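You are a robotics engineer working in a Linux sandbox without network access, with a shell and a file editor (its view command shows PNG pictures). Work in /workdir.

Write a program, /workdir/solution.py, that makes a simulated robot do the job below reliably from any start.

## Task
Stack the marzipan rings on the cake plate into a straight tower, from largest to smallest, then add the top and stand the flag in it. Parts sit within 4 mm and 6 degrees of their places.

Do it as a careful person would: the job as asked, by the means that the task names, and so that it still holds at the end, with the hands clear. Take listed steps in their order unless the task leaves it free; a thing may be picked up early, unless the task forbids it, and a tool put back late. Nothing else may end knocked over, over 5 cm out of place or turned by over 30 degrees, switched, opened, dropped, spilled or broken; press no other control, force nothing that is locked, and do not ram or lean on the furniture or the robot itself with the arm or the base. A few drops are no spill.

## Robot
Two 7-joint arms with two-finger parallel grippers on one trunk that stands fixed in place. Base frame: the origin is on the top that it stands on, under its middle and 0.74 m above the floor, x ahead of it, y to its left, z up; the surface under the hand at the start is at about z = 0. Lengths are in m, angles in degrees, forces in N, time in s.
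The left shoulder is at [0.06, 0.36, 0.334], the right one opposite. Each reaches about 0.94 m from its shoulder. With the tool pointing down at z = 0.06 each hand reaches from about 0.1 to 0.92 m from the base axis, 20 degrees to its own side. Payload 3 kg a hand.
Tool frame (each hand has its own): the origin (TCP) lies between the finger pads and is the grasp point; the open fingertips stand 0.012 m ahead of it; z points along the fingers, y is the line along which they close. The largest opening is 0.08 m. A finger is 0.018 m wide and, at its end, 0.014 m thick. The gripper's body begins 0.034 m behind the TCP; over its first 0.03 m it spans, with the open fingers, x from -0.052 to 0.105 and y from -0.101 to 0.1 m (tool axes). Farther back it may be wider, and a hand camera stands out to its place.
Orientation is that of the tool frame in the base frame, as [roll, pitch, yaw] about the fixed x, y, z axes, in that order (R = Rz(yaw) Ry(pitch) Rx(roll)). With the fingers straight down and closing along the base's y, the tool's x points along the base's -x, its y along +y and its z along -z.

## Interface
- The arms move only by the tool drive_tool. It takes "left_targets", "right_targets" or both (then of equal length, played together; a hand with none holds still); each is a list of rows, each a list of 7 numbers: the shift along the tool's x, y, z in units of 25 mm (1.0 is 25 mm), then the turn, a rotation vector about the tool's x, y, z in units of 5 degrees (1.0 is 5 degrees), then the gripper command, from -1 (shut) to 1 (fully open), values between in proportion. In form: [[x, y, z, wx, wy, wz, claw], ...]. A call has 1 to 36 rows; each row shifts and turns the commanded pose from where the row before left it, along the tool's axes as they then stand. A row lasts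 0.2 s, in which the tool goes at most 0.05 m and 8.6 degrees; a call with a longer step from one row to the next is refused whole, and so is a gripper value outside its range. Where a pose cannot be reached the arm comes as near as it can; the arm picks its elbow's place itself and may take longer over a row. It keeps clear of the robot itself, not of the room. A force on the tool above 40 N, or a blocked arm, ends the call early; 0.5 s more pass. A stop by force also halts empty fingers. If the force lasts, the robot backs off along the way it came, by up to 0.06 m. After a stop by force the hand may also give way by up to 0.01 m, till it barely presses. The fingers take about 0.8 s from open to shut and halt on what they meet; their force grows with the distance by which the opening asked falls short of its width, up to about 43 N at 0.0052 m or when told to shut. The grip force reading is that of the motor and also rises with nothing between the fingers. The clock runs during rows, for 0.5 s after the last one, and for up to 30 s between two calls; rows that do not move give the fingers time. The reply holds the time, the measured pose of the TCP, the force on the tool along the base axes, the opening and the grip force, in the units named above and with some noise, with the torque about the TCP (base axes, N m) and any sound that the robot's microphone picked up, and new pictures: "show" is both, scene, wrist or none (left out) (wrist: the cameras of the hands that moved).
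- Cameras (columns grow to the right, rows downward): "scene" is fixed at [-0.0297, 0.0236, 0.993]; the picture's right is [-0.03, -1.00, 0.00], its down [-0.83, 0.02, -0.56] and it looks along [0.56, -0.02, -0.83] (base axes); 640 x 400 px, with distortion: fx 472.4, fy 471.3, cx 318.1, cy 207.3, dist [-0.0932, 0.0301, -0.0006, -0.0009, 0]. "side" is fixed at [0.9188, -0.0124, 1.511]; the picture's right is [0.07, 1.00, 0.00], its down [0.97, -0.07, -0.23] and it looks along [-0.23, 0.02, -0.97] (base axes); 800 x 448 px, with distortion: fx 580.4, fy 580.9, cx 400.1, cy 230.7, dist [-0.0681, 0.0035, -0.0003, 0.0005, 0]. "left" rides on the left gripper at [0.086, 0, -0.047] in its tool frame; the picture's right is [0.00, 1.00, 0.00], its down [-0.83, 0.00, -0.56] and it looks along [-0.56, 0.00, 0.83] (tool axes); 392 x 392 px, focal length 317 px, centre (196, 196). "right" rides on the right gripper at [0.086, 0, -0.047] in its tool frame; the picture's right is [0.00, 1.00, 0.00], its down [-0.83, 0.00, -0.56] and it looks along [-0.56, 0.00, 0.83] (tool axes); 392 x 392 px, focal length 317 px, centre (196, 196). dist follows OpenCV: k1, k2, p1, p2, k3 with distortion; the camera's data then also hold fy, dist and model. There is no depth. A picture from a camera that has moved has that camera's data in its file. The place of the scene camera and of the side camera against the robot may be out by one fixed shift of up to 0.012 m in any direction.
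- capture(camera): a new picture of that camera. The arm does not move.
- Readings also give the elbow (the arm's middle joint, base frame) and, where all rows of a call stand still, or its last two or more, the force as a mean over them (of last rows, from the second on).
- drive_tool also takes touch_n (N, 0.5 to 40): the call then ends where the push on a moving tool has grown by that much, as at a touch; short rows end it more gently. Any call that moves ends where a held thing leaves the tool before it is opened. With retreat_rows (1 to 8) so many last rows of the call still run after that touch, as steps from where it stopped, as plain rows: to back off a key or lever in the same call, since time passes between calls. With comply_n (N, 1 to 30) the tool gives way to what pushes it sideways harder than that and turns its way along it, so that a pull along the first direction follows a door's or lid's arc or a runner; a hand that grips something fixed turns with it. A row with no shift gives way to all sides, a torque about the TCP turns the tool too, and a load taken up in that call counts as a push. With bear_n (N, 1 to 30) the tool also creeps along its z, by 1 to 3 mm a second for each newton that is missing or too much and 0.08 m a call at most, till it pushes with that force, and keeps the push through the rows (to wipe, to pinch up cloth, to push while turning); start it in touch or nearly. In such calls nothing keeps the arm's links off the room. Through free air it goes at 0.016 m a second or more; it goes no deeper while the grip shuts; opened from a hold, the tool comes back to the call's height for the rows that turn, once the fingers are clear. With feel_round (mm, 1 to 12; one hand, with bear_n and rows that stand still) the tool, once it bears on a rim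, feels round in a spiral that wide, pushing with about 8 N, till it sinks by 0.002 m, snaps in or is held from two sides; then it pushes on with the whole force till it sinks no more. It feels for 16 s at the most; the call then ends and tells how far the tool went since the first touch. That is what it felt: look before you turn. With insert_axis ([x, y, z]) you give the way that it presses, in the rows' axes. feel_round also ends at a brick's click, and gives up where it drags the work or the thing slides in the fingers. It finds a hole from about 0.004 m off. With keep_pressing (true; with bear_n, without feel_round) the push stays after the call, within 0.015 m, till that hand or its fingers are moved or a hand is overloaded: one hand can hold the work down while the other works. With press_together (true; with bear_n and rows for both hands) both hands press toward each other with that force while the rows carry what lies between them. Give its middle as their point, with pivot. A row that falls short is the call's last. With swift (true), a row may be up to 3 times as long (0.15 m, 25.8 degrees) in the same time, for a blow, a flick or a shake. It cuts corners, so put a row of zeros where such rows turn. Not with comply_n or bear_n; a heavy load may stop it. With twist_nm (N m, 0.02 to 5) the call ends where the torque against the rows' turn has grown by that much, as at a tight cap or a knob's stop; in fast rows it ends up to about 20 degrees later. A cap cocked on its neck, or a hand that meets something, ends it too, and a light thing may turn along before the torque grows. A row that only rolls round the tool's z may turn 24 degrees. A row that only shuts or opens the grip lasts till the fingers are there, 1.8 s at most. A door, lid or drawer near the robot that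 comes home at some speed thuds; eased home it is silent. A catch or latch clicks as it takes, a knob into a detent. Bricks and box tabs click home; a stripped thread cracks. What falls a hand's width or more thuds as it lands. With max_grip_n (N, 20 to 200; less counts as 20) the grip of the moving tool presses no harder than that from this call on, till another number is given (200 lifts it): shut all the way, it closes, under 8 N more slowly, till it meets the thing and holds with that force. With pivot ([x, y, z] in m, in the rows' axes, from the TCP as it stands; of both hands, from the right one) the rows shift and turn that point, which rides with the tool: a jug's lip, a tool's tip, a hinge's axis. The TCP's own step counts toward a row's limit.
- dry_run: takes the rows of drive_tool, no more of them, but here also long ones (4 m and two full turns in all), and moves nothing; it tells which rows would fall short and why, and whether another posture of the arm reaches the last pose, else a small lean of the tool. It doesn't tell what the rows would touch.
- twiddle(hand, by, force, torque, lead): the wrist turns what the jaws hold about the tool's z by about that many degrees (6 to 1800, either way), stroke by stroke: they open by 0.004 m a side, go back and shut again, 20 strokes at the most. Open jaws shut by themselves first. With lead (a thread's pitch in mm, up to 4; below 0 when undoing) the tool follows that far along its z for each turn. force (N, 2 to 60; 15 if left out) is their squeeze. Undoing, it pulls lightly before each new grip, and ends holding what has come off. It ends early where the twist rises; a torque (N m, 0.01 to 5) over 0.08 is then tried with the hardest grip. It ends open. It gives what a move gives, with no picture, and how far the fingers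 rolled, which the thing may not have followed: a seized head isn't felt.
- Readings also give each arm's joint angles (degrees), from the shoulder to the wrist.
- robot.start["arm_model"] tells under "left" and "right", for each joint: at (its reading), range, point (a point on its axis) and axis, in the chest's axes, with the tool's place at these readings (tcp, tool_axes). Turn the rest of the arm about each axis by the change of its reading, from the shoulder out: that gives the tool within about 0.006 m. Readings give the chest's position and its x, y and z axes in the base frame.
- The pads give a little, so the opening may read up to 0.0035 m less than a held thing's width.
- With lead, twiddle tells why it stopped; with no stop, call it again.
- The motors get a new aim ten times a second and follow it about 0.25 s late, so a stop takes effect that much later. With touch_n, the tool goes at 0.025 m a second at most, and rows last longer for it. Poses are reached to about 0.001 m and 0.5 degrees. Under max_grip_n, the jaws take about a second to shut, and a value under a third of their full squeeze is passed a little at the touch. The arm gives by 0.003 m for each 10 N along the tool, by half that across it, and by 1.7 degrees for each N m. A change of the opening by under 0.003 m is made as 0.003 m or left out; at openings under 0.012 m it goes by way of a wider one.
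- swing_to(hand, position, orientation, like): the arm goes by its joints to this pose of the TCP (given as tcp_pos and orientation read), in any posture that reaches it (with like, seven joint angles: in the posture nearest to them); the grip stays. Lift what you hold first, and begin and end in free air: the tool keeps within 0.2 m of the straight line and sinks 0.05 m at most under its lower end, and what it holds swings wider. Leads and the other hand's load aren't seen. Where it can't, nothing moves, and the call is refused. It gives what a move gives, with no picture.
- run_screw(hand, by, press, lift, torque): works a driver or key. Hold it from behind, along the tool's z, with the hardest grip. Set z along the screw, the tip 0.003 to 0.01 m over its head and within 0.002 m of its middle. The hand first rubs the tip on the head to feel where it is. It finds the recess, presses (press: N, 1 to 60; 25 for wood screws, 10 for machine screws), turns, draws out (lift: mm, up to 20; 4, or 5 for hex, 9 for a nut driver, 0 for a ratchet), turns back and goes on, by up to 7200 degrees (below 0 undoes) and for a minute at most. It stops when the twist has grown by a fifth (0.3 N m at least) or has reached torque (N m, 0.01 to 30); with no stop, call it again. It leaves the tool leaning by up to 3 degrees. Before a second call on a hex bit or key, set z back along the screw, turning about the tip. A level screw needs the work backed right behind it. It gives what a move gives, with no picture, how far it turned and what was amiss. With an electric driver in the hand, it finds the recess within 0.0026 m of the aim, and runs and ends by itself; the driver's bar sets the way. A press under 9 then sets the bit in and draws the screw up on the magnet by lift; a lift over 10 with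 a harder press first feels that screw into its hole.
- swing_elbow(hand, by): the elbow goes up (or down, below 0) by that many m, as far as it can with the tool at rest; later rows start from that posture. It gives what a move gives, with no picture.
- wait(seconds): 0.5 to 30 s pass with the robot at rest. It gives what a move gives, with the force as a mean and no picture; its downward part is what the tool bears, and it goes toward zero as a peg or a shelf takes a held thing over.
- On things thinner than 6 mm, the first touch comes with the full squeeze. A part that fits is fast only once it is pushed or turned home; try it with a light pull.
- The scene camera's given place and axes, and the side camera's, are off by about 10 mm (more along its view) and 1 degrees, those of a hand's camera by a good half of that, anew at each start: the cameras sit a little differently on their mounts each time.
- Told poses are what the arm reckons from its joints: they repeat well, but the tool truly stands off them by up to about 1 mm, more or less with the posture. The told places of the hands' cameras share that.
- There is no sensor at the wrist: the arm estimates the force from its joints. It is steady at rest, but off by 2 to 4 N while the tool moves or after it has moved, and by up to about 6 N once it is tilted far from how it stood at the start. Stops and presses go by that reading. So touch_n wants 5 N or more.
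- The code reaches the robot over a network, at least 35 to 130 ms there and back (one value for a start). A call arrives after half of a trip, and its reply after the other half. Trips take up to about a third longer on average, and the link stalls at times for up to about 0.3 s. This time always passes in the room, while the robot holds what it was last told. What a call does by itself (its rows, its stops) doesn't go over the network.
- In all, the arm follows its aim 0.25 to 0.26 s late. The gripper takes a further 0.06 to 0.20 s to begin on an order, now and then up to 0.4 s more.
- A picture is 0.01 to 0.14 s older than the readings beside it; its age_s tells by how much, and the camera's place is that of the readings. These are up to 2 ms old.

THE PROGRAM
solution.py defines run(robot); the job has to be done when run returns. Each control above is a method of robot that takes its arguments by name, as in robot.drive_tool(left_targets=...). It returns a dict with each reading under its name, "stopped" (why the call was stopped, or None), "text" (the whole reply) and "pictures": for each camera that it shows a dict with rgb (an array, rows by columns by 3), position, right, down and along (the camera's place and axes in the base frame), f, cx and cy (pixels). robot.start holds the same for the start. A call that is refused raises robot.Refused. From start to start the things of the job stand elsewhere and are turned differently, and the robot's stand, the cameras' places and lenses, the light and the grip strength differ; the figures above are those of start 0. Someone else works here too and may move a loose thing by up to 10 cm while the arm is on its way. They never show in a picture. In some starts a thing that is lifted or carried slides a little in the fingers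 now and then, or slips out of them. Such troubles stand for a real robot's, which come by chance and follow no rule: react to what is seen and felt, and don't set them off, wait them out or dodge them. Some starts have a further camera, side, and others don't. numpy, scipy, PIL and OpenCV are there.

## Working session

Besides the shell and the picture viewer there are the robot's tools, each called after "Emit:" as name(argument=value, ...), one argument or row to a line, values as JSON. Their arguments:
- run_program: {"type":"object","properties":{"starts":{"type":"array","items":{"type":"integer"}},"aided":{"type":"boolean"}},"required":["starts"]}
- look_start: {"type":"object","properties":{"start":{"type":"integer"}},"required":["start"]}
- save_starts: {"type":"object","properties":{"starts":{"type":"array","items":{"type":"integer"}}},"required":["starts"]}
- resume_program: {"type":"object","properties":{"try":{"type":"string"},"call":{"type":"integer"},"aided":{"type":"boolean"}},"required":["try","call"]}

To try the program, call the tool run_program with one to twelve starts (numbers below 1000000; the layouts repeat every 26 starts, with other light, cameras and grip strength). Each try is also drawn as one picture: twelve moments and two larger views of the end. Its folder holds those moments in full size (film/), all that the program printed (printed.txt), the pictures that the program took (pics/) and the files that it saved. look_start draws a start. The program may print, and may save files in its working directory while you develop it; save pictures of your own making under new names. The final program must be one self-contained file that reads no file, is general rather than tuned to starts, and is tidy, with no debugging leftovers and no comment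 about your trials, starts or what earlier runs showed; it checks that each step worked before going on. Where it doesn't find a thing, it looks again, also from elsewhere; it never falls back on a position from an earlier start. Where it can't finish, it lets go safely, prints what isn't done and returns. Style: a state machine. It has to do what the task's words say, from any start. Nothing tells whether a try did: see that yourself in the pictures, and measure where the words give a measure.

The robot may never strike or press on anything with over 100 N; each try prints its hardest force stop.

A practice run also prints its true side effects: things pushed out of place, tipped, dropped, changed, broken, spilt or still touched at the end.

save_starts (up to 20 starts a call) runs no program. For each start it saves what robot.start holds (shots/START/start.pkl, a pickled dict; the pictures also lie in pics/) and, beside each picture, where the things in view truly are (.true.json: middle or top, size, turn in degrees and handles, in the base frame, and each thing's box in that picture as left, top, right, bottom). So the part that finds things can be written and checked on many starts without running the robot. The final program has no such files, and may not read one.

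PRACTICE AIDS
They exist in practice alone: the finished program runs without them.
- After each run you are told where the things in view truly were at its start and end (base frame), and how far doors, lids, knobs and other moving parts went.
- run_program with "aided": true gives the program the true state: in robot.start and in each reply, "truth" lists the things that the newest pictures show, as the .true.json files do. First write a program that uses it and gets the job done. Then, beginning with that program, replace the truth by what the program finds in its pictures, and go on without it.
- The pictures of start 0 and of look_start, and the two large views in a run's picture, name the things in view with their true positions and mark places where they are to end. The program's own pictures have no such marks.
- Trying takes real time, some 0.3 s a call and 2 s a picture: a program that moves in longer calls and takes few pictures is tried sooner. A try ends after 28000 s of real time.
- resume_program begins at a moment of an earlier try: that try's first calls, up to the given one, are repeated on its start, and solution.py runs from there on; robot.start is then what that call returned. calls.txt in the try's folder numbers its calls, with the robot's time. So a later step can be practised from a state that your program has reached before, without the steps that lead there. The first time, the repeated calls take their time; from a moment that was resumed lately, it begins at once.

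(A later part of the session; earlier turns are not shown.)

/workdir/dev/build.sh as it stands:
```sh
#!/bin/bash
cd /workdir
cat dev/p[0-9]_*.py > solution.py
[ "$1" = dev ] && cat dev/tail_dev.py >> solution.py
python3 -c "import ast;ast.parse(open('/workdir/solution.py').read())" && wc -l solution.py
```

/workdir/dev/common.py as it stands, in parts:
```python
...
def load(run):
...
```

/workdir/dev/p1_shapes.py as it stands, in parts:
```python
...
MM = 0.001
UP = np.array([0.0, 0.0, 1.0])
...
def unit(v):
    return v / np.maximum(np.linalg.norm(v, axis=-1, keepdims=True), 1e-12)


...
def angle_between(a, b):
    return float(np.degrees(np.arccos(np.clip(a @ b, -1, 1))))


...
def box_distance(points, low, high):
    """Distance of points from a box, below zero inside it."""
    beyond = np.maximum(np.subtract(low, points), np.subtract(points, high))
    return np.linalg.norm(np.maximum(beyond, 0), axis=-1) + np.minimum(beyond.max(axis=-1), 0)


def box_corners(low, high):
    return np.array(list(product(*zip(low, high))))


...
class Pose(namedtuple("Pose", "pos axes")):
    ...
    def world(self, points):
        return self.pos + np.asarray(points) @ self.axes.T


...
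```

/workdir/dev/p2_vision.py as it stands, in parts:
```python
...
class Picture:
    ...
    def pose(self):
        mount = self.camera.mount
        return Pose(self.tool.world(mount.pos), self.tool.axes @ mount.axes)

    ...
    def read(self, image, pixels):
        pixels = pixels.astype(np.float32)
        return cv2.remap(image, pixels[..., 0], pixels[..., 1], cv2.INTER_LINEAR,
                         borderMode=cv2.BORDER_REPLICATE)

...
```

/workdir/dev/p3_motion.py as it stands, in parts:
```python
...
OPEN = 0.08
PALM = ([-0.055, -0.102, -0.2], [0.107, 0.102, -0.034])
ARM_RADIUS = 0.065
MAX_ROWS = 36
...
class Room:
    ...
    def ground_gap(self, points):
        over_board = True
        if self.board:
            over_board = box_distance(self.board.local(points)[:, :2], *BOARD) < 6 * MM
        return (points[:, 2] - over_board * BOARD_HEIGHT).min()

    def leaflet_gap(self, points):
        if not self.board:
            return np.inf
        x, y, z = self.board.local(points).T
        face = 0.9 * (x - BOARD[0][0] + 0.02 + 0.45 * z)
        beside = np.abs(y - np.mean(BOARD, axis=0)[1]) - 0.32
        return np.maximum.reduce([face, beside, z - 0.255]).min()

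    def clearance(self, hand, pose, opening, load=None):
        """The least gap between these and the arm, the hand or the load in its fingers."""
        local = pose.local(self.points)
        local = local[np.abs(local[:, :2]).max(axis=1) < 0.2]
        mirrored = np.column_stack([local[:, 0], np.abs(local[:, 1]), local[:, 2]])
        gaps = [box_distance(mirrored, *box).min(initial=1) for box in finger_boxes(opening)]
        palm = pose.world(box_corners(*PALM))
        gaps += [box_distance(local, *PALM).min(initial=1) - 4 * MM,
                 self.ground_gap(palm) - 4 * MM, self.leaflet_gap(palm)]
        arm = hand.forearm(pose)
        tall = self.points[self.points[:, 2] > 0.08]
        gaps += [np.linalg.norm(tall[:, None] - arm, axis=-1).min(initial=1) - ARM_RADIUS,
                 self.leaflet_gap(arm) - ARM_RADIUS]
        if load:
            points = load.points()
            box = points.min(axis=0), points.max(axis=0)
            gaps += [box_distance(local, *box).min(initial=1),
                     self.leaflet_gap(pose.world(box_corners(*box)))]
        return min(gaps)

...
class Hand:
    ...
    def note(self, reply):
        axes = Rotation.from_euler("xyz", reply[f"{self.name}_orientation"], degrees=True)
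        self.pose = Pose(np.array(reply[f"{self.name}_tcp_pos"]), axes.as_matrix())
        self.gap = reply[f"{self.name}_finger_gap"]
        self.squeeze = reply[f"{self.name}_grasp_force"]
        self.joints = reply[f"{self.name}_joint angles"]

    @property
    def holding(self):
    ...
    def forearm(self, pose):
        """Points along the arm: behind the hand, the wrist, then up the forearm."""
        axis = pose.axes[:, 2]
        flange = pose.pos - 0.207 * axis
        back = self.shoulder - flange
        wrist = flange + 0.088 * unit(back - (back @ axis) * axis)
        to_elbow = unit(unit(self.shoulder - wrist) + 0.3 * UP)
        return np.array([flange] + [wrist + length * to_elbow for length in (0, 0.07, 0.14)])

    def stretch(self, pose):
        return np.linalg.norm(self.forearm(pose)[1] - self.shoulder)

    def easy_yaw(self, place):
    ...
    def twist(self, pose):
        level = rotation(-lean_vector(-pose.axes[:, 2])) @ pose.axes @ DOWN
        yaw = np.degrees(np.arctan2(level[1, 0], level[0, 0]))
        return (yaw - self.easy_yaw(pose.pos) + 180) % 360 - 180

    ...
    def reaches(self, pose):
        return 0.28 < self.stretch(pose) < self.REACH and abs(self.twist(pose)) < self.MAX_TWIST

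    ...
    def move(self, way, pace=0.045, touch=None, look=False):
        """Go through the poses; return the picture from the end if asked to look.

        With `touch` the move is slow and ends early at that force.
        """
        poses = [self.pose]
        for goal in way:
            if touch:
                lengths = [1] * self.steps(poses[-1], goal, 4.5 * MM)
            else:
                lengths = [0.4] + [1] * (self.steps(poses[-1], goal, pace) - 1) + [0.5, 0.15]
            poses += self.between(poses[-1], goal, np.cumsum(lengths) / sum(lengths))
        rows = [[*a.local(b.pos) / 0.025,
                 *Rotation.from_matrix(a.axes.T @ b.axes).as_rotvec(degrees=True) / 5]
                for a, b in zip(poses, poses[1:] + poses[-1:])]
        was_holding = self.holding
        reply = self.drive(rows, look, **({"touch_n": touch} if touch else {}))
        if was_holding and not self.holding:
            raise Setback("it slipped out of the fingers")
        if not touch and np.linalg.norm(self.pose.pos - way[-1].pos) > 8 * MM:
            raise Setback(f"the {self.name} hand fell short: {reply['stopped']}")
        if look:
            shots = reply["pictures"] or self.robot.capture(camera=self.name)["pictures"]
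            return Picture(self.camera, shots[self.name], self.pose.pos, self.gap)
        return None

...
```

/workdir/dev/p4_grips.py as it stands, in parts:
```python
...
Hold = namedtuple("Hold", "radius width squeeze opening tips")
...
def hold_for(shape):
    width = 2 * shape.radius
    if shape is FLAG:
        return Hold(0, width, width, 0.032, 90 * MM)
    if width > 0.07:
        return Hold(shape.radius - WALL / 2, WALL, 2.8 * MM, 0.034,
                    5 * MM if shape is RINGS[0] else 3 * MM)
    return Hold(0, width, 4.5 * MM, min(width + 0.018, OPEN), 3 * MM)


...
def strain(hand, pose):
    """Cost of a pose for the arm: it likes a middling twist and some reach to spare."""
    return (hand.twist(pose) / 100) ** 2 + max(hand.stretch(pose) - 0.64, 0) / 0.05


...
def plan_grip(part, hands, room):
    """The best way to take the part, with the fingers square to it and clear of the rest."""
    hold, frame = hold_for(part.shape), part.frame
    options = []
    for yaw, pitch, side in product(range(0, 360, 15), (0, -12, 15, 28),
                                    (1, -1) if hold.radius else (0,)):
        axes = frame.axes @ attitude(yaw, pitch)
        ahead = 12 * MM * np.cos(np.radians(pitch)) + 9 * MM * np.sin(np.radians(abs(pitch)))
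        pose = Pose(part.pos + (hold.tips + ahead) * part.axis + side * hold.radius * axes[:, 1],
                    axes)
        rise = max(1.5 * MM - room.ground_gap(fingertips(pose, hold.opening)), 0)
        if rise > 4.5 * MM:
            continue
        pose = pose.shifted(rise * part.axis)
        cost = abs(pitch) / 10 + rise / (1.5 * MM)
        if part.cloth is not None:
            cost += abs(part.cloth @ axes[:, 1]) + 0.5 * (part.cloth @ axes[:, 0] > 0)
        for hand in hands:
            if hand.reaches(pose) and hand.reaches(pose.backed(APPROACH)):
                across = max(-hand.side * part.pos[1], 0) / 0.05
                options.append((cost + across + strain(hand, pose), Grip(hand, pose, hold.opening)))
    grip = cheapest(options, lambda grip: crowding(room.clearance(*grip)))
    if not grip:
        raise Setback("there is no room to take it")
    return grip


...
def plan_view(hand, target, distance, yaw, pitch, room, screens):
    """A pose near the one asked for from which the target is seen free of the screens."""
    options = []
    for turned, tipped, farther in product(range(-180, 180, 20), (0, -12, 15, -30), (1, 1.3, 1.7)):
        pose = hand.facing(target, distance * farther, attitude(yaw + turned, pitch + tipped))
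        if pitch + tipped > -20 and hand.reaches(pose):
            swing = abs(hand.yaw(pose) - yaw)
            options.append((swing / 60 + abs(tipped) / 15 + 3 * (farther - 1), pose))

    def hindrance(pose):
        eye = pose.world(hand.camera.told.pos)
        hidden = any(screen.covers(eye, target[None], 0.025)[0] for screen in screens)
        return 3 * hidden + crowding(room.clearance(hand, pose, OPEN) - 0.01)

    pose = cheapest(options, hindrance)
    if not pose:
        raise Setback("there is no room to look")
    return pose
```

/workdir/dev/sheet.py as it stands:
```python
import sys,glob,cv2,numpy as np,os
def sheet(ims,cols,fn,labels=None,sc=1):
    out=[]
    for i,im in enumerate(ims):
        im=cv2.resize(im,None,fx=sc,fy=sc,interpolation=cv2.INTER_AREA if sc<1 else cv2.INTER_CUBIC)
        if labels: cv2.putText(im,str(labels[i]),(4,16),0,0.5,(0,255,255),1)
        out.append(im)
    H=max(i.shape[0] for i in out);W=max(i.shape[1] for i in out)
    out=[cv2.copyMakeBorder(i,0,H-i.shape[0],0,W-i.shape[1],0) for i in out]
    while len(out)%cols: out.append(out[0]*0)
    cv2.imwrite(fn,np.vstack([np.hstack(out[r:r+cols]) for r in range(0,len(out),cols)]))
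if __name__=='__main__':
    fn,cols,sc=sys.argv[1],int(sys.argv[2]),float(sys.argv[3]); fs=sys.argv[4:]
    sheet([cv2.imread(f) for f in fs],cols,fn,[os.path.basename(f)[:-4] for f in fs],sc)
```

```bash
cd /workdir; python3 - <<'EOF'
import re
p='dev/p3_motion.py'; s=open(p).read()
s=s.replace('''PALM = ([-0.055, -0.102, -0.2], [0.107, 0.102, -0.034])
''','''# The hand behind its fingers, as boxes in the tool frame: palm, camera bracket and flange.
HAND = (([-0.033, -0.102, -0.2], [0.033, 0.102, -0.034]),
        ([-0.054, -0.026, -0.11], [0.107, 0.026, -0.034]),
        ([-0.047, -0.047, -0.2], [0.047, 0.047, -0.09]))
HAND_CORNERS = np.concatenate([box_corners(*box) for box in HAND])
''')
s=s.replace('''        palm = pose.world(box_corners(*PALM))
        gaps += [box_distance(local, *PALM).min(initial=1) - 4 * MM,
                 self.ground_gap(palm) - 4 * MM, self.leaflet_gap(palm)]
''','''        corners = pose.world(HAND_CORNERS)
        gaps += [box_distance(local, *box).min(initial=1) - 3 * MM for box in HAND]
        gaps += [self.ground_gap(corners) - 3 * MM, self.leaflet_gap(corners)]
''')
s=s.replace("return 0.28 < self.stretch(pose)","return 0.235 < self.stretch(pose)")
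open(p,'w').write(s)
p='dev/p4_grips.py'; s=open(p).read()
s=s.replace('''    return (hand.twist(pose) / 100) ** 2 + max(hand.stretch(pose) - 0.64, 0) / 0.05
''','''    stretch = hand.stretch(pose)
    return (hand.twist(pose) / 100) ** 2 + max(stretch - 0.64, 0.29 - stretch, 0) / 0.05
''')
s=s.replace("product(range(0, 360, 15), (0, -12, 15, 28),","product(range(0, 360, 10), (0, -12, 15, -20, 28),")
open(p,'w').write(s)
EOF
python3 dev/plantest.py
```

```text
0: | r-6 c33 T8 113 | l-4 c18 122 | r-3 c43 T9 111 | l30 c14 p28 r3 T9 123 | r-6 c16 p15 r2 112 | l-1 c41 T11 112 | r-0 c27 112 | l2 c46 112 | r-3 c29 112 | l-16 c14 112 | r-1 c29 112 | l-16 c27 113 5.5s
1: | r2 c35 T8 113 | l-6 c16 122 | r-1 c18 112 | l57 c18 p28 r3 T8 123 | r44 c17 112 | l0 c35 112 | r2 c41 112 | l3 c46 112 | r-3 c35 112 | l-45 c9 p-12 r2 112 | r-70 c21 p-20 r2 T25 122 | l-18 c28 113 5.2s
2: | r34 c11 p-20 r2 123 | l-3 c18 122 | r0 c44 112 | l2 c22 T10 112 | r0 c21 p15 r2 112 | l2 c46 112 | r1 c40 112 | l1 c46 112 | r-5 c32 112 | l-6 c17 112 | l-10 c14 p-12 r2 112 | l-16 c28 113 5.8s
3: | r-1 c48 112 | l-31 c16 122 | r2 c46 112 | l8 c14 p28 r3 113 | r22 c14 122 | l-2 c46 112 | r-1 c30 112 | l-1 c29 112 | r-5 c46 112 | l-19 c17 112 | l31 c3 p15 r2 132 | l-23 c28 113 6.6s
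4: | r-1 c48 113 | l-10 c18 122 | r-3 c46 T10 111 | l49 c13 p15 r2 T11 133 | r-9 c15 p15 r2 112 | l2 c46 112 | r-1 c21 112 | l-3 c46 112 | r-29 c36 p-12 r2 T20 112 | r-14 c11 p-12 r2 112 | r2 c41 112 | l-20 c28 113 5.7s
5: | r3 c21 p28 r3 113 | l-18 c17 112 | r4 c46 112 | l54 c18 p28 r3 T9 123 | r-2 c21 p15 r2 112 | l1 c46 112 | r-0 c19 112 | l1 c36 112 | r-1 c34 112 | l40 c31 T19 112 | r13 c15 112 | r13 c27 113 5.7s
6: | r4 c15 p15 r2 113 | l-3 c17 122 | r2 c46 112 | l-9 c14 123 | r-3 c21 p15 r2 112 | l3 c40 T13 112 | r-1 c32 112 | l-1 c41 112 | r2 c46 112 | l-51 c3 p-20 r2 112 | r56 c10 p-20 r2 112 | r12 c28 113 6.9s
7: | r-0 c32 112 | l-18 c16 122 | r3 c45 T9 111 | l-40 c15 p-20 r2 123 | r27 c10 122 | l-5 c40 T12 112 | r2 c31 112 | l-1 c45 112 | r-0 c24 112 | l-57 c2 p-20 r2 112 | r-2 c46 112 | l-20 c28 113 5.9s
8: | r-26 c13 p15 r2 T7 123 | l-0 c21 112 | r-3 c46 112 | l6 c16 112 | r4 c20 p15 r2 112 | l-0 c21 112 | r1 c46 112 | l1 c29 112 | r-4 c24 112 | l7 c15 112 | r-2 c26 112 | l-17 c40 113 5.5s
9: | r4 c16 p28 r3 113 | l-4 c17 122 | r3 c46 112 | l52 c13 p15 r2 112 | r1 c21 p15 r2 112 | l-2 c46 112 | r1 c37 112 | l-1 c37 112 | r3 c30 112 | l-2 c46 112 | r7 c18 112 | l-17 c28 113 5.7s
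10: | r-44 c5 p28 r3 T8 113 | l3 c27 112 | r-2 c29 112 | l2 c18 123 | r2 c18 p15 r2 112 | l1 c46 112 | r-2 c46 112 | l-2 c38 112 | r0 c46 112 | l-47 c3 p-20 r2 112 | l-96 c5 p15 r2 T19 112 | r14 c28 113 6.3s
11: | r2 c37 T8 113 | l1 c25 p15 r2 113 | r-2 c46 112 | l-22 c11 T9 122 | r-20 c24 112 | l-2 c32 112 | r-1 c30 112 | l0 c21 112 | r-34 c29 T18 112 | l71 c18 p-12 r2 T22 122 | l-1 c46 112 | l-22 c23 113 5.2s
12: | r-1 c15 123 | l-2 c21 p15 r2 113 | r5 c43 112 | l25 c11 122 | r1 c21 112 | l3 c30 p-12 r2 T12 111 | r13 c34 112 | l3 c46 112 | r-4 c24 112 | l-44 c23 T15 112 | r-29 c10 p-20 r2 112 | l-23 c33 p-12 r2 112 4.6s
13: | r33 c15 122 | l-16 c15 122 | r-0 c29 112 | l67 c16 p28 r3 123 | r4 c18 p15 r2 112 | l2 c44 112 | r1 c21 112 | l2 c46 112 | r1 c46 112 | l0 c18 112 | r55 c8 p-20 r2 112 | l-19 c28 113 6.3s
14: | r-3 c21 p28 r3 113 | l1 c23 112 | r-2 c29 112 | l-23 c29 T10 113 | r-6 c15 p15 r2 112 | l-1 c29 112 | r-2 c20 112 | l2 c36 112 | r-1 c46 112 | l-2 c41 112 | l76 c18 p-12 r2 T19 112 | r16 c27 113 5.3s
15: | r2 c19 133 | l-32 c11 122 | r-1 c46 112 | l-3 c19 p28 r3 113 | r8 c17 112 | l-2 c38 112 | r1 c46 112 | l-0 c25 112 | r0 c26 112 | l31 c38 p-12 r2 T22 112 | l23 c12 112 | l-24 c28 113 5.8s
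16: | r-1 c42 112 | l-7 c16 122 | r1 c33 T9 111 | l-28 c19 T11 122 | r-3 c21 p15 r2 112 | l4 c40 T12 112 | r0 c29 112 | l0 c29 112 | r-5 c30 112 | l-58 c3 p-20 r2 112 | r-42 c29 p-12 r2 T23 112 | l-21 c28 113 5.6s
17: | r-26 c8 123 | l-34 c14 122 | r3 c46 112 | l2 c21 122 | r26 c11 122 | l2 c46 112 | r2 c37 112 | l1 c29 112 | r-5 c31 112 | l-5 c35 112 | l-13 c7 112 | l-18 c28 113 5.8s
18: | r11 c12 p15 r2 113 | l-3 c18 122 | r0 c46 T10 111 | l2 c34 112 | r4 c23 p15 r2 112 | l1 c40 T12 112 | r-2 c46 112 | l-2 c40 112 | r-1 c46 112 | l65 c11 T21 112 | r64 c6 p-12 r2 112 | l-16 c27 113 6.3s
19: | r-36 c17 p28 r3 T9 123 | l-16 c15 122 | r4 c46 112 | l48 c15 p28 r3 113 | r28 c11 122 | l-1 c34 112 | r-1 c16 112 | l-3 c40 112 | r3 c46 112 | l4 c46 112 | r-1 c32 112 | l-18 c28 113 5.4s
20: | r-19 c12 123 | l-55 c14 122 | r1 c46 112 | l8 c6 p28 r3 113 | r24 c8 122 | l-0 c46 112 | r-2 c17 112 | l1 c24 112 | r2 c46 112 | l30 c30 T19 112 | l63 c29 p-12 r2 T20 112 | l-22 c29 113 5.7s
21: | r-56 c14 p15 r2 113 | l-15 c16 122 | r0 c46 112 | r19 c2 p-20 r2 T9 123 | r48 c15 p-12 r2 112 | l-3 c46 112 | r1 c23 112 | l2 c46 112 | r-0 c40 112 | r0 c22 112 | r25 c13 p-12 r2 112 | l-18 c28 113 5.9s
22: | r32 c18 122 | l2 c20 112 | r-1 c46 111 | l-1 c46 112 | r-8 c16 p15 r2 112 | l0 c46 112 | r-2 c22 112 | l3 c40 112 | r-29 c22 T20 112 | l52 c3 p-20 r2 112 | r-66 c24 p-12 r2 T24 122 | r15 c28 113 6.3s
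23: | r-2 c23 123 | l-15 c18 122 | r3 c46 112 | l-23 c31 T11 112 | r25 c13 122 | l-1 c36 112 | r2 c43 112 | l1 c29 112 | r2 c46 112 | l-2 c46 112 | l25 c2 p15 r2 122 | l-19 c28 113 6.0s
24: | r-2 c38 112 | l-7 c15 122 | r2 c46 112 | l68 c9 p28 r3 T8 123 | r2 c27 112 | l-2 c40 T13 112 | r-0 c46 112 | l-1 c19 112 | r1 c28 112 | l-1 c27 112 | r52 c9 p-20 r2 112 | l-18 c27 113 5.7s
25: | r2 c21 p28 r3 113 | l2 c27 112 | r-2 c39 112 | l1 c37 112 | r11 c16 122 | l-1 c46 112 | r-0 c42 112 | l2 c33 112 | r-3 c32 112 | l-4 c16 112 | l-8 c15 112 | r13 c28 113 5.1s
```

```bash
cd /workdir; cat > /tmp/b.py <<'EOF'
exec(open('/workdir/dev/common.py').read())
st,log=pickle.load(open('runs/005_start9/log.pkl','rb'))
class R: pass
r=R(); r.start=st
H={h:Hand(r,h) for h in('left','right')}
last={}
for tag,rep in log:
    for h in H:
        if h+'_tcp_pos' not in rep: continue
        p=np.array(rep[h+'_tcp_pos'])
        if h in last and np.linalg.norm(p-last[h])<.03: continue
        last[h]=p; hd=H[h]; hd.note(rep); e=np.array(rep[h+'_elbow']); w=hd.forearm(hd.pose)[1]
        ax=unit(w-hd.shoulder); up=unit(UP-(UP@ax)*ax); side=np.cross(up,ax); d=e-hd.shoulder
        sw=np.degrees(np.arctan2(d@side,d@up)); f=unit(e-w)
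        print(f"{tag:9s}{h[0]} p={p} tw={hd.twist(hd.pose):4.0f} str={hd.stretch(hd.pose):.2f} swivel={sw:4.0f} elev={np.degrees(np.arcsin(f[2])):3.0f} len={np.linalg.norm(e-w):.3f} q={np.round(hd.joints).astype(int)}")
EOF
python3 /tmp/b.py | awk 'NR<=200' | cut -c1-150 | awk 'NR%2==0'
```

```text
         r p=[ 0.61 -0.22  0.29] tw= -59 str=0.51 swivel=  -1 elev= 21 len=0.392 q=[ 10   6   5 118  -1  57  15]
view     l p=[0.62 0.22 0.46] tw=  59 str=0.71 swivel=   1 elev=-21 len=0.392 q=[  8  36   5  45   6 132  16]
view     l p=[0.56 0.13 0.22] tw= -66 str=0.47 swivel=   2 elev= 32 len=0.393 q=[  12    8   13  127   -3   46 -109]
view     l p=[0.43 0.06 0.16] tw=  39 str=0.34 swivel=   0 elev= 52 len=0.393 q=[ 21   2  18 152   5  11 -11]
view     r p=[ 0.62 -0.22  0.46] tw= -59 str=0.71 swivel=  -0 elev=-21 len=0.393 q=[  9  36   4  45   6 132  15]
view     r p=[ 0.56 -0.14  0.22] tw=  66 str=0.46 swivel=  -2 elev= 32 len=0.393 q=[  13    7   11  127   -2   46 -110]
view     r p=[ 0.43 -0.07  0.16] tw= -38 str=0.33 swivel=  -0 elev= 52 len=0.392 q=[ 21   2  17 153   6  11 -12]
         r p=[ 0.36 -0.37  0.17] tw= -44 str=0.22 swivel=   1 elev= 45 len=0.393 q=[ -3 -26   2 173   2  33  -2]
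above0   r p=[ 0.36 -0.43  0.06] tw= -32 str=0.23 swivel=  53 elev= 39 len=0.413 q=[-92 -48 103 163  87  47 -69]
lift0    r p=[ 0.36 -0.43  0.07] tw= -32 str=0.23 swivel=  52 elev= 39 len=0.412 q=[-92 -47 102 162  86  46 -68]
over0    r p=[ 0.51 -0.05  0.15] tw= -40 str=0.46 swivel=  56 elev= 21 len=0.405 q=[-73 -55 102 123  65  63 -46]
         r p=[ 0.51 -0.05  0.09] tw= -40 str=0.46 swivel=  56 elev= 27 len=0.407 q=[-77 -58 110 123  70  57 -48]
checkb0  r p=[ 0.48 -0.03  0.16] tw=  37 str=0.45 swivel=  41 elev= 28 len=0.401 q=[ -72  -41  107  126   52   53 -116]
         l p=[0.42 0.18 0.17] tw=  71 str=0.32 swivel=  -3 elev= 46 len=0.393 q=[  6  -8  21 155   5  32  23]
above1   l p=[0.42 0.24 0.07] tw=  64 str=0.30 swivel=   4 elev= 66 len=0.393 q=[  2  10  14 159 -12  12  27]
lift1    l p=[0.42 0.24 0.06] tw=  64 str=0.30 swivel=   4 elev= 66 len=0.393 q=[  1  10  14 158 -12  12  28]
over1    l p=[0.51 0.04 0.15] tw=  41 str=0.46 swivel=   9 elev= 41 len=0.393 q=[  9  17  26 128 -13  38   4]
         l p=[0.5  0.04 0.1 ] tw=  41 str=0.46 swivel=  11 elev= 46 len=0.393 q=[ 11  23  23 128 -17  32   7]
checkb1  l p=[0.48 0.02 0.17] tw= -37 str=0.45 swivel=  10 elev= 38 len=0.393 q=[  2  15  37 129 -14  40 -72]
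         r p=[ 0.63 -0.41  0.17] tw= -40 str=0.49 swivel=  49 elev= 22 len=0.402 q=[-118  -48  106  118   56   60  -40]
above2   r p=[ 0.63 -0.46  0.06] tw= -35 str=0.50 swivel=  51 elev= 30 len=0.403 q=[-132  -56  119  115   65   53  -50]
lift2    r p=[ 0.63 -0.46  0.07] tw= -35 str=0.50 swivel=  51 elev= 30 len=0.403 q=[-132  -56  119  115   66   53  -50]
over2    r p=[ 0.5  -0.04  0.16] tw= -41 str=0.46 swivel=  43 elev= 27 len=0.401 q=[-74 -42 107 125  53  54 -39]
         r p=[ 0.5  -0.04  0.12] tw= -41 str=0.45 swivel=  44 elev= 31 len=0.402 q=[-78 -45 113 125  57  51 -41]
checkb2  r p=[ 0.48 -0.03  0.19] tw=  37 str=0.45 swivel=  25 elev= 32 len=0.396 q=[ -76  -25  112  128   32   47 -105]
         l p=[0.37 0.38 0.17] tw=  41 str=0.23 swivel=  -9 elev= 44 len=0.394 q=[-23 -25  24 170  18  34 -16]
above3   l p=[0.37 0.43 0.07] tw=  32 str=0.24 swivel= -17 elev= 65 len=0.395 q=[-116  -14  118  165   55   15  -52]
lift3    l p=[0.37 0.43 0.07] tw=  33 str=0.24 swivel= -16 elev= 66 len=0.394 q=[-117  -13  119  165   54   14  -50]
over3    l p=[0.5  0.03 0.18] tw=  42 str=0.46 swivel= -35 elev= 29 len=0.399 q=[-74 -35 108 125  44  52 -33]
         l p=[0.5  0.03 0.14] tw=  42 str=0.46 swivel= -38 elev= 32 len=0.399 q=[-80 -39 115 125  49  49 -36]
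checkb3  l p=[0.48 0.02 0.21] tw= -37 str=0.46 swivel= -19 elev= 32 len=0.394 q=[-78 -19 115 127  24  47 -99]
         r p=[ 0.41 -0.17  0.17] tw= -74 str=0.31 swivel=  51 elev= 24 len=0.408 q=[-49 -50  83 151  63  59 -15]
above4   r p=[ 0.41 -0.22  0.06] tw= -67 str=0.29 swivel=  51 elev= 38 len=0.411 q=[-68 -49 107 152  81  47 -31]
lift4    r p=[ 0.41 -0.22  0.07] tw= -67 str=0.29 swivel=  51 elev= 38 len=0.411 q=[-68 -48 107 152  80  46 -30]
over4    r p=[ 0.5  -0.04  0.2 ] tw= -42 str=0.46 swivel=  47 elev= 21 len=0.402 q=[-68 -45  99 124  53  60 -38]
         r p=[ 0.49 -0.04  0.15] tw= -42 str=0.45 swivel=  46 elev= 26 len=0.403 q=[-72 -46 106 125  57  56 -40]
checkb4  r p=[ 0.48 -0.03  0.22] tw=  37 str=0.46 swivel=  27 elev= 27 len=0.397 q=[ -68  -26  103  126   32   53 -105]
         l p=[0.62 0.4  0.17] tw=  40 str=0.48 swivel=  25 elev= 33 len=0.396 q=[-59  27  56 123 -32  46  17]
above5   l p=[0.62 0.44 0.07] tw=  36 str=0.48 swivel=  29 elev= 43 len=0.397 q=[-52  39  42 120 -44  37  20]
lift5    l p=[0.62 0.44 0.07] tw=  37 str=0.48 swivel=  29 elev= 42 len=0.397 q=[-52  39  42 120 -44  38  21]
over5    l p=[0.49 0.03 0.21] tw=  43 str=0.46 swivel=  25 elev= 29 len=0.396 q=[-31  25  71 126 -31  50  19]
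         l p=[0.49 0.03 0.17] tw=  43 str=0.46 swivel=  27 elev= 33 len=0.396 q=[-24  28  63 126 -36  46  22]
checkb5  l p=[0.48 0.03 0.24] tw= -37 str=0.47 swivel=  39 elev= 20 len=0.400 q=[-40  37  85 124 -43  61 -52]
         r p=[ 0.57 -0.21  0.18] tw= -62 str=0.45 swivel=  45 elev= 24 len=0.403 q=[-88 -43 100 127  53  58 -18]
above6   r p=[ 0.57 -0.24  0.06] tw= -58 str=0.44 swivel=  47 elev= 36 len=0.404 q=[-103  -50  118  127   66   48  -29]
lift6    r p=[ 0.57 -0.24  0.07] tw= -58 str=0.44 swivel=  47 elev= 35 len=0.404 q=[-102  -50  118  127   66   48  -29]
over6    r p=[ 0.49 -0.03  0.23] tw= -43 str=0.47 swivel=  40 elev= 21 len=0.399 q=[-65 -37  98 124  44  60 -32]
         r p=[ 0.49 -0.03  0.19] tw= -43 str=0.46 swivel=  40 elev= 25 len=0.401 q=[-70 -39 103 125  48  56 -35]
checkb6  r p=[ 0.48 -0.03  0.26] tw=  37 str=0.47 swivel=  18 elev= 25 len=0.395 q=[-64 -17  99 126  21  53 -97]
         l p=[0.58 0.25 0.2 ] tw=  57 str=0.45 swivel=  23 elev= 31 len=0.396 q=[-58  23  71 129 -30  48  33]
above7   l p=[0.58 0.28 0.07] tw=  53 str=0.44 swivel=  31 elev= 45 len=0.399 q=[-42  37  47 128 -50  36  42]
lift7    l p=[0.58 0.28 0.07] tw=  54 str=0.44 swivel=  30 elev= 45 len=0.398 q=[-41  36  47 128 -48  36  42]
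over7    l p=[0.48 0.02 0.25] tw=  44 str=0.47 swivel=  26 elev= 24 len=0.396 q=[-36  24  78 124 -29  55  19]
         l p=[0.49 0.02 0.21] tw=  44 str=0.47 swivel=  27 elev= 29 len=0.396 q=[-28  27  70 124 -33  51  22]
checkb7  l p=[0.48 0.02 0.28] tw= -37 str=0.48 swivel=  43 elev= 14 len=0.401 q=[-43  40  91 122 -44  67 -51]
         r p=[ 0.64 -0.13  0.22] tw= -67 str=0.54 swivel=  42 elev= 18 len=0.398 q=[-100  -42  112  106   44   63   -5]
above8   r p=[ 0.64 -0.13  0.07] tw= -67 str=0.54 swivel=  46 elev= 31 len=0.399 q=[-109  -55  126  106   58   52  -12]
lift8    r p=[ 0.64 -0.13  0.07] tw= -67 str=0.54 swivel=  46 elev= 30 len=0.400 q=[-109  -55  126  106   58   52  -12]
over8    r p=[ 0.47 -0.    0.26] tw= -46 str=0.47 swivel=  28 elev= 22 len=0.396 q=[-59 -26  96 124  31  58 -21]
         r p=[ 0.47 -0.    0.22] tw= -46 str=0.46 swivel=  30 elev= 26 len=0.397 q=[-65 -28 103 125  34  53 -23]
checkb8  r p=[ 0.48 -0.03  0.29] tw=  37 str=0.48 swivel=  -5 elev= 22 len=0.393 q=[-47   4  86 124  -6  56 -78]
         l p=[0.68 0.22 0.24] tw=  58 str=0.56 swivel=  36 elev= 17 len=0.396 q=[-40  38  63 103 -38  63  37]
above9   l p=[0.68 0.22 0.07] tw=  58 str=0.55 swivel=  41 elev= 32 len=0.398 q=[-31  52  49 104 -52  49  44]
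lift9    l p=[0.68 0.22 0.07] tw=  58 str=0.55 swivel=  41 elev= 32 len=0.399 q=[-31  52  49 104 -52  49  43]
over9    l p=[ 0.47 -0.    0.28] tw=  47 str=0.48 swivel=  33 elev= 17 len=0.397 q=[-39  30  87 121 -34  62  26]
         l p=[ 0.47 -0.01  0.24] tw=  46 str=0.47 swivel=  32 elev= 23 len=0.398 q=[-33  30  80 123 -36  57  26]
checkb9  l p=[0.48 0.02 0.31] tw= -36 str=0.49 swivel=  52 elev=  6 len=0.403 q=[-44  47  97 118 -48  76 -48]
         r p=[ 0.67 -0.03  0.25] tw=   7 str=0.62 swivel=  31 elev= 12 len=0.394 q=[-116  -40  133   86   31   68  -68]
above10  r p=[ 0.67 -0.03  0.06] tw=   7 str=0.61 swivel=  35 elev= 29 len=0.395 q=[-121  -55  141   88   41   52  -74]
lift10   r p=[ 0.68 -0.03  0.07] tw=   7 str=0.61 swivel=  35 elev= 29 len=0.395 q=[-121  -55  142   88   40   52  -74]
over10   r p=[ 0.47 -0.    0.3 ] tw= -46 str=0.49 swivel=   5 elev= 22 len=0.393 q=[-66  -5 106 122   5  57  -3]
         r p=[ 0.47 -0.    0.26] tw= -46 str=0.47 swivel=  14 elev= 26 len=0.393 q=[-69 -13 109 125  16  52 -10]
checkb10 r p=[ 0.48 -0.03  0.33] tw=  37 str=0.49 swivel= -35 elev= 10 len=0.398 q=[-50  31  98 119 -32  70 -59]
         r p=[ 0.64 -0.05  0.3 ] tw=  17 str=0.59 swivel= -42 elev=  7 len=0.396 q=[-25  41  69  94 -39  74 -39]
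flook    r p=[0.6  0.02 0.22] tw= -35 str=0.58 swivel= -37 elev= 18 len=0.396 q=[-12  41  57  98 -38  62  13]
fat      r p=[0.64 0.05 0.11] tw=  10 str=0.62 swivel= -47 elev= 20 len=0.396 q=[ -4  59  53  85 -51  62 -29]
fup      r p=[0.64 0.05 0.35] tw=  10 str=0.66 swivel= -46 elev= -4 len=0.395 q=[ -5  46  64  73 -40  85 -36]
fin      r p=[ 0.47 -0.    0.3 ] tw=   4 str=0.49 swivel= -30 elev= 16 len=0.397 q=[-43  27  91 121 -30  63 -27]
fcheck   r p=[ 0.39 -0.05  0.41] tw= -58 str=0.43 swivel= -29 elev=  4 len=0.398 q=[-83  36 136 133 -31  68  37]
```

```bash
cd /workdir; python3 - <<'EOF'
p='dev/p3_motion.py'; s=open(p).read()
s=s.replace('''        return np.maximum.reduce([face, beside, z - 0.255]).min()
''','''        beyond = np.stack([face, beside, z - 0.255], axis=1)
        return box_distance(beyond, [-2] * 3, [0] * 3).min()
''')
s=s.replace("ARM_RADIUS = 0.065","ARM_RADIUS = 0.058")
s=s.replace('''        """Points along the arm: behind the hand, the wrist, then up the forearm."""
        axis = pose.axes[:, 2]
        flange = pose.pos - 0.207 * axis
        back = self.shoulder - flange
        wrist = flange + 0.088 * unit(back - (back @ axis) * axis)
        to_elbow = unit(unit(self.shoulder - wrist) + 0.3 * UP)
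        return np.array([flange] + [wrist + length * to_elbow for length in (0, 0.07, 0.14)])

    def stretch(self, pose):
        return np.linalg.norm(self.forearm(pose)[1] - self.shoulder)
''','''        """Middles of balls that fill the arm's end.  The forearm bulges to the inner side."""
        wrist, axis = self.wrist(pose), pose.axes[:, 2]
        back = unit(self.shoulder - wrist)
        to_elbow = unit(back + min(1.3 * (0.8 - self.stretch(pose)), 0.6) * UP)
        inward = self.side * unit(np.cross(back, axis))
        return np.array([pose.pos - 0.207 * axis] + [
            wrist + along * to_elbow + aside * inward
            for along, aside in ((0, 0), (0, 0.07), (0.07, 0), (0.07, 0.06), (0.14, 0.03))])

    def wrist(self, pose):
        axis = pose.axes[:, 2]
        flange = pose.pos - 0.207 * axis
        back = self.shoulder - flange
        return flange + 0.088 * unit(back - (back @ axis) * axis)

    def stretch(self, pose):
        return np.linalg.norm(self.wrist(pose) - self.shoulder)

    @property
    def elbow_swing(self):
        """How far the elbow has swung aside from its highest place."""
        line = unit(self.wrist(self.pose) - self.shoulder)
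        return angle_between(unit(np.cross(line, UP)), unit(np.cross(line, self.elbow - self.shoulder)))
''')
s=s.replace('''        self.joints = reply[f"{self.name}_joint angles"]
''','''        self.joints = reply[f"{self.name}_joint angles"]
        self.elbow = np.array(reply[f"{self.name}_elbow"])
''')
s=s.replace('''        poses = [self.pose]
        for goal in way:''','''        if self.elbow_swing > 20:
            self.note(self.robot.swing_elbow(hand=self.name, by=0.3))
        poses = [self.pose]
        for goal in way:''')
open(p,'w').write(s)
p='dev/p4_grips.py'; s=open(p).read()
s=s.replace('''            options.append((swing / 60 + abs(tipped) / 15 + 3 * (farther - 1), pose))
''','''            cost = swing / 60 + abs(tipped) / 15 + 3 * (farther - 1) + strain(hand, pose)
            options.append((cost, pose))
''')
s=s.replace("return Hold(0, width, 4.5 * MM, min(width + 0.018, OPEN), 3 * MM)","return Hold(0, width, 4.5 * MM, width + 0.014, 3 * MM)")
open(p,'w').write(s)
EOF
python3 dev/plantest.py
```

```text
0: | r-6 c34 T8 113 | l-4 c29 112 | r-3 c43 T9 111 | l12 c23 p28 r3 T9 113 | r4 c20 112 | l-1 c41 T11 112 | r-0 c27 112 | l2 c46 112 | r-3 c29 112 | l-16 c14 112 | r-1 c20 112 | l-16 c27 113 5.9s
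1: | r2 c35 T8 112 | l3 c29 112 | r-1 c18 112 | l47 c15 p28 r3 T8 113 | r-12 c23 112 | l0 c35 112 | r2 c41 112 | l3 c46 112 | r-3 c35 112 | l-45 c9 p-12 r2 112 | r-33 c12 p-20 r2 T25 112 | l-18 c28 113 5.3s
2: | r0 c30 113 | l-3 c20 112 | r0 c44 112 | l2 c44 T10 112 | r0 c30 112 | l2 c46 112 | r1 c40 112 | l1 c46 112 | r-5 c32 112 | l-6 c19 112 | l-10 c14 p-12 r2 112 | l-16 c28 113 5.8s
3: | r-1 c48 112 | l4 c29 112 | r2 c46 112 | l-36 c13 112 | r4 c29 112 | l-2 c46 112 | r-1 c30 112 | l-1 c29 112 | r-5 c46 112 | l-19 c17 112 | l31 c3 p15 r2 132 | l-23 c28 113 6.8s
4: | r-1 c48 112 | l-0 c30 112 | r-3 c46 T10 111 | l-36 c17 p-20 r2 T11 113 | r-0 c25 112 | l2 c46 112 | r-1 c21 112 | l-3 c46 112 | r-29 c36 p-12 r2 T20 112 | r-4 c9 p-12 r2 112 | r2 c41 112 | l-20 c28 113 5.9s
5: | r3 c38 113 | l-18 c17 112 | r4 c46 112 | l54 c15 p28 r3 T9 113 | r-2 c29 112 | l1 c46 112 | r-0 c19 112 | l1 c36 112 | r-1 c34 112 | l30 c27 T19 112 | r13 c15 112 | r13 c27 113 5.8s
6: | r-4 c37 113 | l-3 c46 112 | r2 c46 112 | l-44 c28 p-12 r2 112 | r-3 c29 112 | l3 c40 T13 112 | r-1 c32 112 | l-1 c41 112 | r2 c46 112 | l-51 c3 p-20 r2 112 | r56 c10 p-20 r2 112 | r12 c28 113 6.5s
7: | r-0 c48 112 | l-0 c46 112 | r3 c45 T9 111 | l-4 c43 112 | r-1 c28 112 | l-5 c40 T12 112 | r2 c31 112 | l-1 c45 112 | r-0 c24 112 | l-57 c2 p-20 r2 112 | r-2 c46 112 | l-20 c28 113 5.4s
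8: | r27 c9 T7 113 | l-0 c21 112 | r-3 c46 112 | l-3 c46 112 | r4 c29 112 | l-0 c21 112 | r1 c46 112 | l1 c29 112 | r-4 c24 112 | l7 c15 112 | r-2 c17 112 | l-17 c40 113 5.1s
9: | r21 c24 113 | l-4 c29 112 | r3 c46 112 | l-22 c23 112 | r1 c28 112 | l-2 c46 112 | r1 c37 112 | l-1 c37 112 | r3 c30 112 | l-2 c46 112 | r7 c18 112 | l-17 c28 113 5.1s
10: | r27 c23 T8 113 | l3 c29 112 | r-2 c29 112 | l-33 c18 p-12 r2 111 | r2 c29 112 | l1 c46 112 | r-2 c46 112 | l-2 c38 112 | r0 c46 112 | l-47 c3 p-20 r2 112 | l-96 c5 p15 r2 T19 122 | r14 c28 113 6.0s
11: | r2 c37 T8 113 | l1 c24 112 | r-2 c46 112 | l-30 c34 T9 112 | r-20 c24 112 | l-2 c32 112 | r-1 c30 112 | l0 c21 112 | r-34 c29 T18 112 | l62 c22 p-12 r2 T22 122 | l-1 c46 112 | l-22 c23 113 5.3s
12: | r25 c12 113 | l-2 c16 112 | r5 c43 112 | l-4 c23 112 | r1 c21 112 | l3 c30 p-12 r2 T12 111 | r13 c34 112 | l3 c46 112 | r-4 c24 112 | l-24 c24 T15 112 | r-9 c6 p-20 r2 112 | l-23 c33 p-12 r2 112 4.5s
13: | r-2 c47 112 | l2 c29 112 | r-0 c29 112 | l-54 c20 p-12 r2 112 | r4 c28 112 | l2 c44 112 | r1 c21 112 | l2 c46 112 | r1 c46 112 | l0 c18 112 | r55 c8 p-20 r2 112 | l-19 c28 113 5.9s
14: | r-3 c25 112 | l1 c29 112 | r-2 c29 112 | l33 c14 p15 r2 T10 113 | r4 c26 112 | l-1 c29 112 | r-2 c20 112 | l2 c36 112 | r-1 c46 112 | l-2 c41 112 | l76 c18 p-12 r2 T19 112 | r16 c27 113 5.2s
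15: | r36 c16 p-12 r2 113 | l4 c30 112 | r-1 c46 112 | l-3 c29 112 | r-1 c36 112 | l-2 c38 112 | r1 c46 112 | l-0 c25 112 | r0 c26 112 | l31 c38 p-12 r2 T22 112 | r4 c14 p-12 r2 112 | l-24 c28 113 5.2s
16: | r-1 c48 112 | l2 c43 112 | r1 c33 T9 111 | l-28 c31 T11 112 | r-3 c22 112 | l4 c40 T12 112 | r0 c29 112 | l0 c29 112 | r-5 c30 112 | l-58 c3 p-20 r2 112 | r-42 c29 p-12 r2 T23 112 | l-21 c28 113 5.5s
17: | r27 c16 113 | l12 c18 112 | r3 c46 112 | l2 c46 112 | r-2 c25 112 | l2 c46 112 | r2 c37 112 | l1 c29 112 | r-5 c31 112 | l-5 c35 112 | l-13 c7 112 | l-18 c28 113 5.8s
18: | r2 c33 113 | l-3 c46 112 | r0 c46 T10 111 | l2 c46 112 | r4 c29 112 | l1 c40 T12 112 | r-2 c46 112 | l-2 c40 112 | r-1 c46 112 | l65 c11 T21 112 | r64 c6 p-12 r2 112 | l-16 c27 113 6.0s
19: | r-1 c16 p28 r3 T9 113 | l2 c43 112 | r4 c46 112 | l-44 c10 112 | r0 c29 112 | l-1 c34 112 | r-1 c16 112 | l-3 c40 112 | r3 c46 112 | l4 c46 112 | r-1 c28 112 | l-18 c28 113 5.0s
20: | r-1 c19 113 | l-3 c21 112 | r1 c46 112 | l-28 c10 123 | r-4 c28 112 | l-0 c46 112 | r-2 c17 112 | l1 c24 112 | r2 c46 112 | l30 c30 T19 112 | l63 c29 p-12 r2 T20 112 | l-22 c29 113 5.1s
21: | r1 c30 113 | l3 c29 112 | r0 c46 112 | l46 c14 p28 r3 T9 113 | r2 c29 112 | l-3 c46 112 | r1 c23 112 | l2 c46 112 | r-0 c40 112 | r0 c22 112 | r25 c13 p-12 r2 112 | l-18 c28 113 5.2s
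22: | r-3 c48 112 | l2 c29 112 | r-1 c46 111 | l-1 c46 112 | r1 c18 112 | l0 c46 112 | r-2 c22 112 | l3 c40 112 | r-29 c22 T20 112 | l52 c3 p-20 r2 112 | r-66 c24 p-12 r2 T24 122 | r15 c28 113 6.1s
23: | r-2 c47 113 | l2 c27 112 | r3 c46 112 | l5 c44 T11 112 | r-3 c29 112 | l-1 c36 112 | r2 c43 112 | l1 c29 112 | r2 c46 112 | l-2 c46 112 | l25 c2 p15 r2 122 | l-19 c28 113 6.4s
24: | r-2 c48 112 | l2 c30 112 | r2 c46 112 | l-77 c14 p-20 r2 T8 113 | r2 c29 112 | l-2 c40 T13 112 | r-0 c46 112 | l-1 c19 112 | r1 c28 112 | l-1 c27 112 | r52 c9 p-20 r2 112 | l-18 c27 113 6.4s
25: | r11 c27 113 | l2 c29 112 | r-2 c39 112 | l1 c37 112 | r2 c29 112 | l-1 c46 112 | r-0 c42 112 | l2 c33 112 | r-3 c32 112 | l-4 c16 112 | l-8 c15 112 | r13 c28 113 5.0s
```

```bash
cd /workdir; dev/build.sh dev
```

```text
1330 solution.py
```

Emit:
run_program(
  starts=[0],
  aided=true,
)

```text
start 0: the program ran to its end; ended at 592 s after 257 calls; force stops 0; side effects: none; picture: runs/007_start0/film.png
truly, at the start (base frame, m): blue-rimmed cake plate middle [0.465, -0.006, 0.02], turned 90.0 degrees; marzipan ring middle [0.384, -0.417, 0.018], turned 97.0 degrees; marzipan ring middle [0.42, 0.179, 0.02], turned 90.0 degrees; marzipan ring middle [0.649, -0.418, 0.018], turned 159.0 degrees; marzipan ring middle [0.337, 0.388, 0.018], turned 23.0 degrees; marzipan ring middle [0.399, -0.197, 0.02], turned -11.0 degrees; marzipan ring middle [0.541, 0.434, 0.017], turned -63.0 degrees; marzipan ring middle [0.517, -0.171, 0.02], turned -93.0 degrees; marzipan ring middle [0.586, 0.223, 0.02], turned 90.0 degrees; marzipan ring middle [0.659, -0.161, 0.02], turned -85.0 degrees; marzipan ring middle [0.675, 0.15, 0.02], turned 128.0 degrees; marzipan top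 middle [0.657, -0.069, 0.024], turned -156.0 degrees; cake flag middle [0.635, 0.064, 0.064], turned 90.0 degrees; cake board middle [0.51, -0.006, 0.013], turned 90.0 degrees
truly, at the end (base frame, m): blue-rimmed cake plate middle [0.465, -0.006, 0.02], turned 90.0 degrees; marzipan ring middle [0.463, -0.007, 0.031], turned 96.0 degrees; marzipan ring middle [0.465, -0.005, 0.048], turned 114.0 degrees; marzipan ring middle [0.464, -0.007, 0.065], turned 163.0 degrees; marzipan ring middle [0.466, -0.006, 0.082], turned 29.0 degrees; marzipan ring middle [0.466, -0.006, 0.099], turned -7.0 degrees; marzipan ring middle [0.466, -0.009, 0.116], turned -45.0 degrees; marzipan ring middle [0.466, -0.008, 0.133], turned -95.0 degrees; marzipan ring middle [0.466, -0.011, 0.15], turned 96.0 degrees; marzipan ring middle [0.659, -0.161, 0.02], turned -85.0 degrees; marzipan ring middle [0.675, 0.15, 0.02], turned 128.0 degrees; marzipan top middle [0.657, -0.069, 0.024], turned -156.0 degrees; cake flag middle [0.635, 0.064, 0.064], turned 90.0 degrees
 r 5 p=[0.4873, -0.0286, 0.2006] o=[179.9, -0.2, -130.0] F=[0.0, -0.2, -0.1] gap=0.0521 0.2 q=[27, 9, 11, 128, -2, 43, -10] 
   [247] t=569.9 cpu=0.1 grasp 75 mm ring r 11 p=[0.4881, -0.0281, 0.1556] o=[179.9, -0.1, -130.0] F=[0.5, -0.4, -1.0] gap=0.0344 0.1 q=[27, 14, 11, 129, -4, 37, -9] 
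   [248] t=572.3 cpu=0.0 grasp 75 mm ring r 3 p=[0.4878, -0.0276, 0.1557] o=[-179.9, 0.1, -130.1] F=[0.4, -0.8, -0.4] gap=0.0171 17.0 q=[27, 14, 11, 129, -5, 37, -9]  MOVED 75 mm ring [ 0.466 -0.01   0.15 ]->[ 0.469 -0.011  0.15 ] tilt 0
   [249] t=574.0 cpu=0.0 grasp 75 mm ring r 5 p=[0.4878, -0.0281, 0.1909] o=[-179.8, 0.1, -130.1] F=[-1.0, -0.4, -2.0] gap=0.0171 17.0 q=[27, 10, 11, 128, -3, 41, -10]  held true [-0.2 24.8  5.8] tilt 0 est [ 0.7 28.5  6.3]
   [250] t=575.6 cpu=0.0 carry/travel 75 mm ring r 5 p=[0.4897, -0.0199, 0.211] o=[-179.8, 0.1, -119.9] F=[1.3, -1.0, -1.2] gap=0.0171 17.0 q=[26, 9, 12, 126, -3, 44, -20]  held true [-0.9 24.4  5.9] tilt 0 est [ 0.7 28.5  6.3]
   [251] t=577.4 cpu=0.1 set_down/put 75 mm ring r 6 p=[0.4868, -0.0227, 0.1686] o=[-180.0, 0.4, -119.9] F=[0.7, 0.8, -0.8] gap=0.0171 16.9 q=[26, 13, 12, 129, -4, 38, -19]  held true [-0.6 24.4  5.6] tilt 0 est [-4.1 28.   9.1]
   [252] t=578.8 cpu=0.0 set_down/put 75 mm ring r 4 p=[0.4868, -0.0238, 0.157] o=[-179.5, 0.6, -119.9] F=[1.7, 0.1, -0.2] gap=0.0173 17.3 q=[26, 14, 12, 129, -5, 36, -18]  held true [-0.7 24.5  5.8] tilt 1 est [-4.1 28.   9.1]
   [253] t=580.1 cpu=0.0 set_down/put/let_go 75 mm ring r 3 p=[0.4868, -0.0239, 0.1569] o=[-179.5, 0.6, -119.9] F=[1.6, 0.1, 0.2] gap=0.0302 0.0 q=[26, 14, 12, 129, -5, 36, -18] 
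   [254] t=581.6 cpu=0.0 set_down/put/let_go 75 mm ring r 5 p=[0.4859, -0.0238, 0.1921] o=[-179.5, 0.8, -119.9] F=[1.4, -0.1, -0.4] gap=0.0302 0.1 q=[26, 10, 12, 129, -4, 41, -19] 
   [255] t=583.5 cpu=0.1 verify/look/travel 75 mm ring r 6 p=[0.4486, -0.0334, 0.2751] o=[-179.9, 0.1, -119.9] F=[0.4, 0.0, 1.3] gap=0.0796 0.0 q=[26, -3, 14, 131, 1, 52, -21] 
   [256] t=587.0 cpu=0.2 verify/look/travel 75 mm ring r 14 p=[0.4876, -0.0272, 0.2748] o=[179.7, 0.1, -40.1] F=[-1.3, -0.5, -1.0] gap=0.0796 0.0 q=[25, 3, 13, 124, -1, 54, -101] 
75 mm ring: 4.9 mm and 0.1 degrees off
   [257] t=592.2 cpu=0.2 finish/rest_hands/use/travel 75 mm ring r 22 p=[0.661, -0.459, 0.3336] o=[-180.0, 0.2, -179.8] F=[0.1, 0.0, 0.6] gap=0.0796 0.0 q=[0, 10, -10, 105, 2, 64, -11] 
Not done: 75 mm ring, 65 mm ring, 55 mm ring, top, flag
left mount [  4.2  -1.4 -10.9]
right mount [ -1.8   3.9 -14. ]
```

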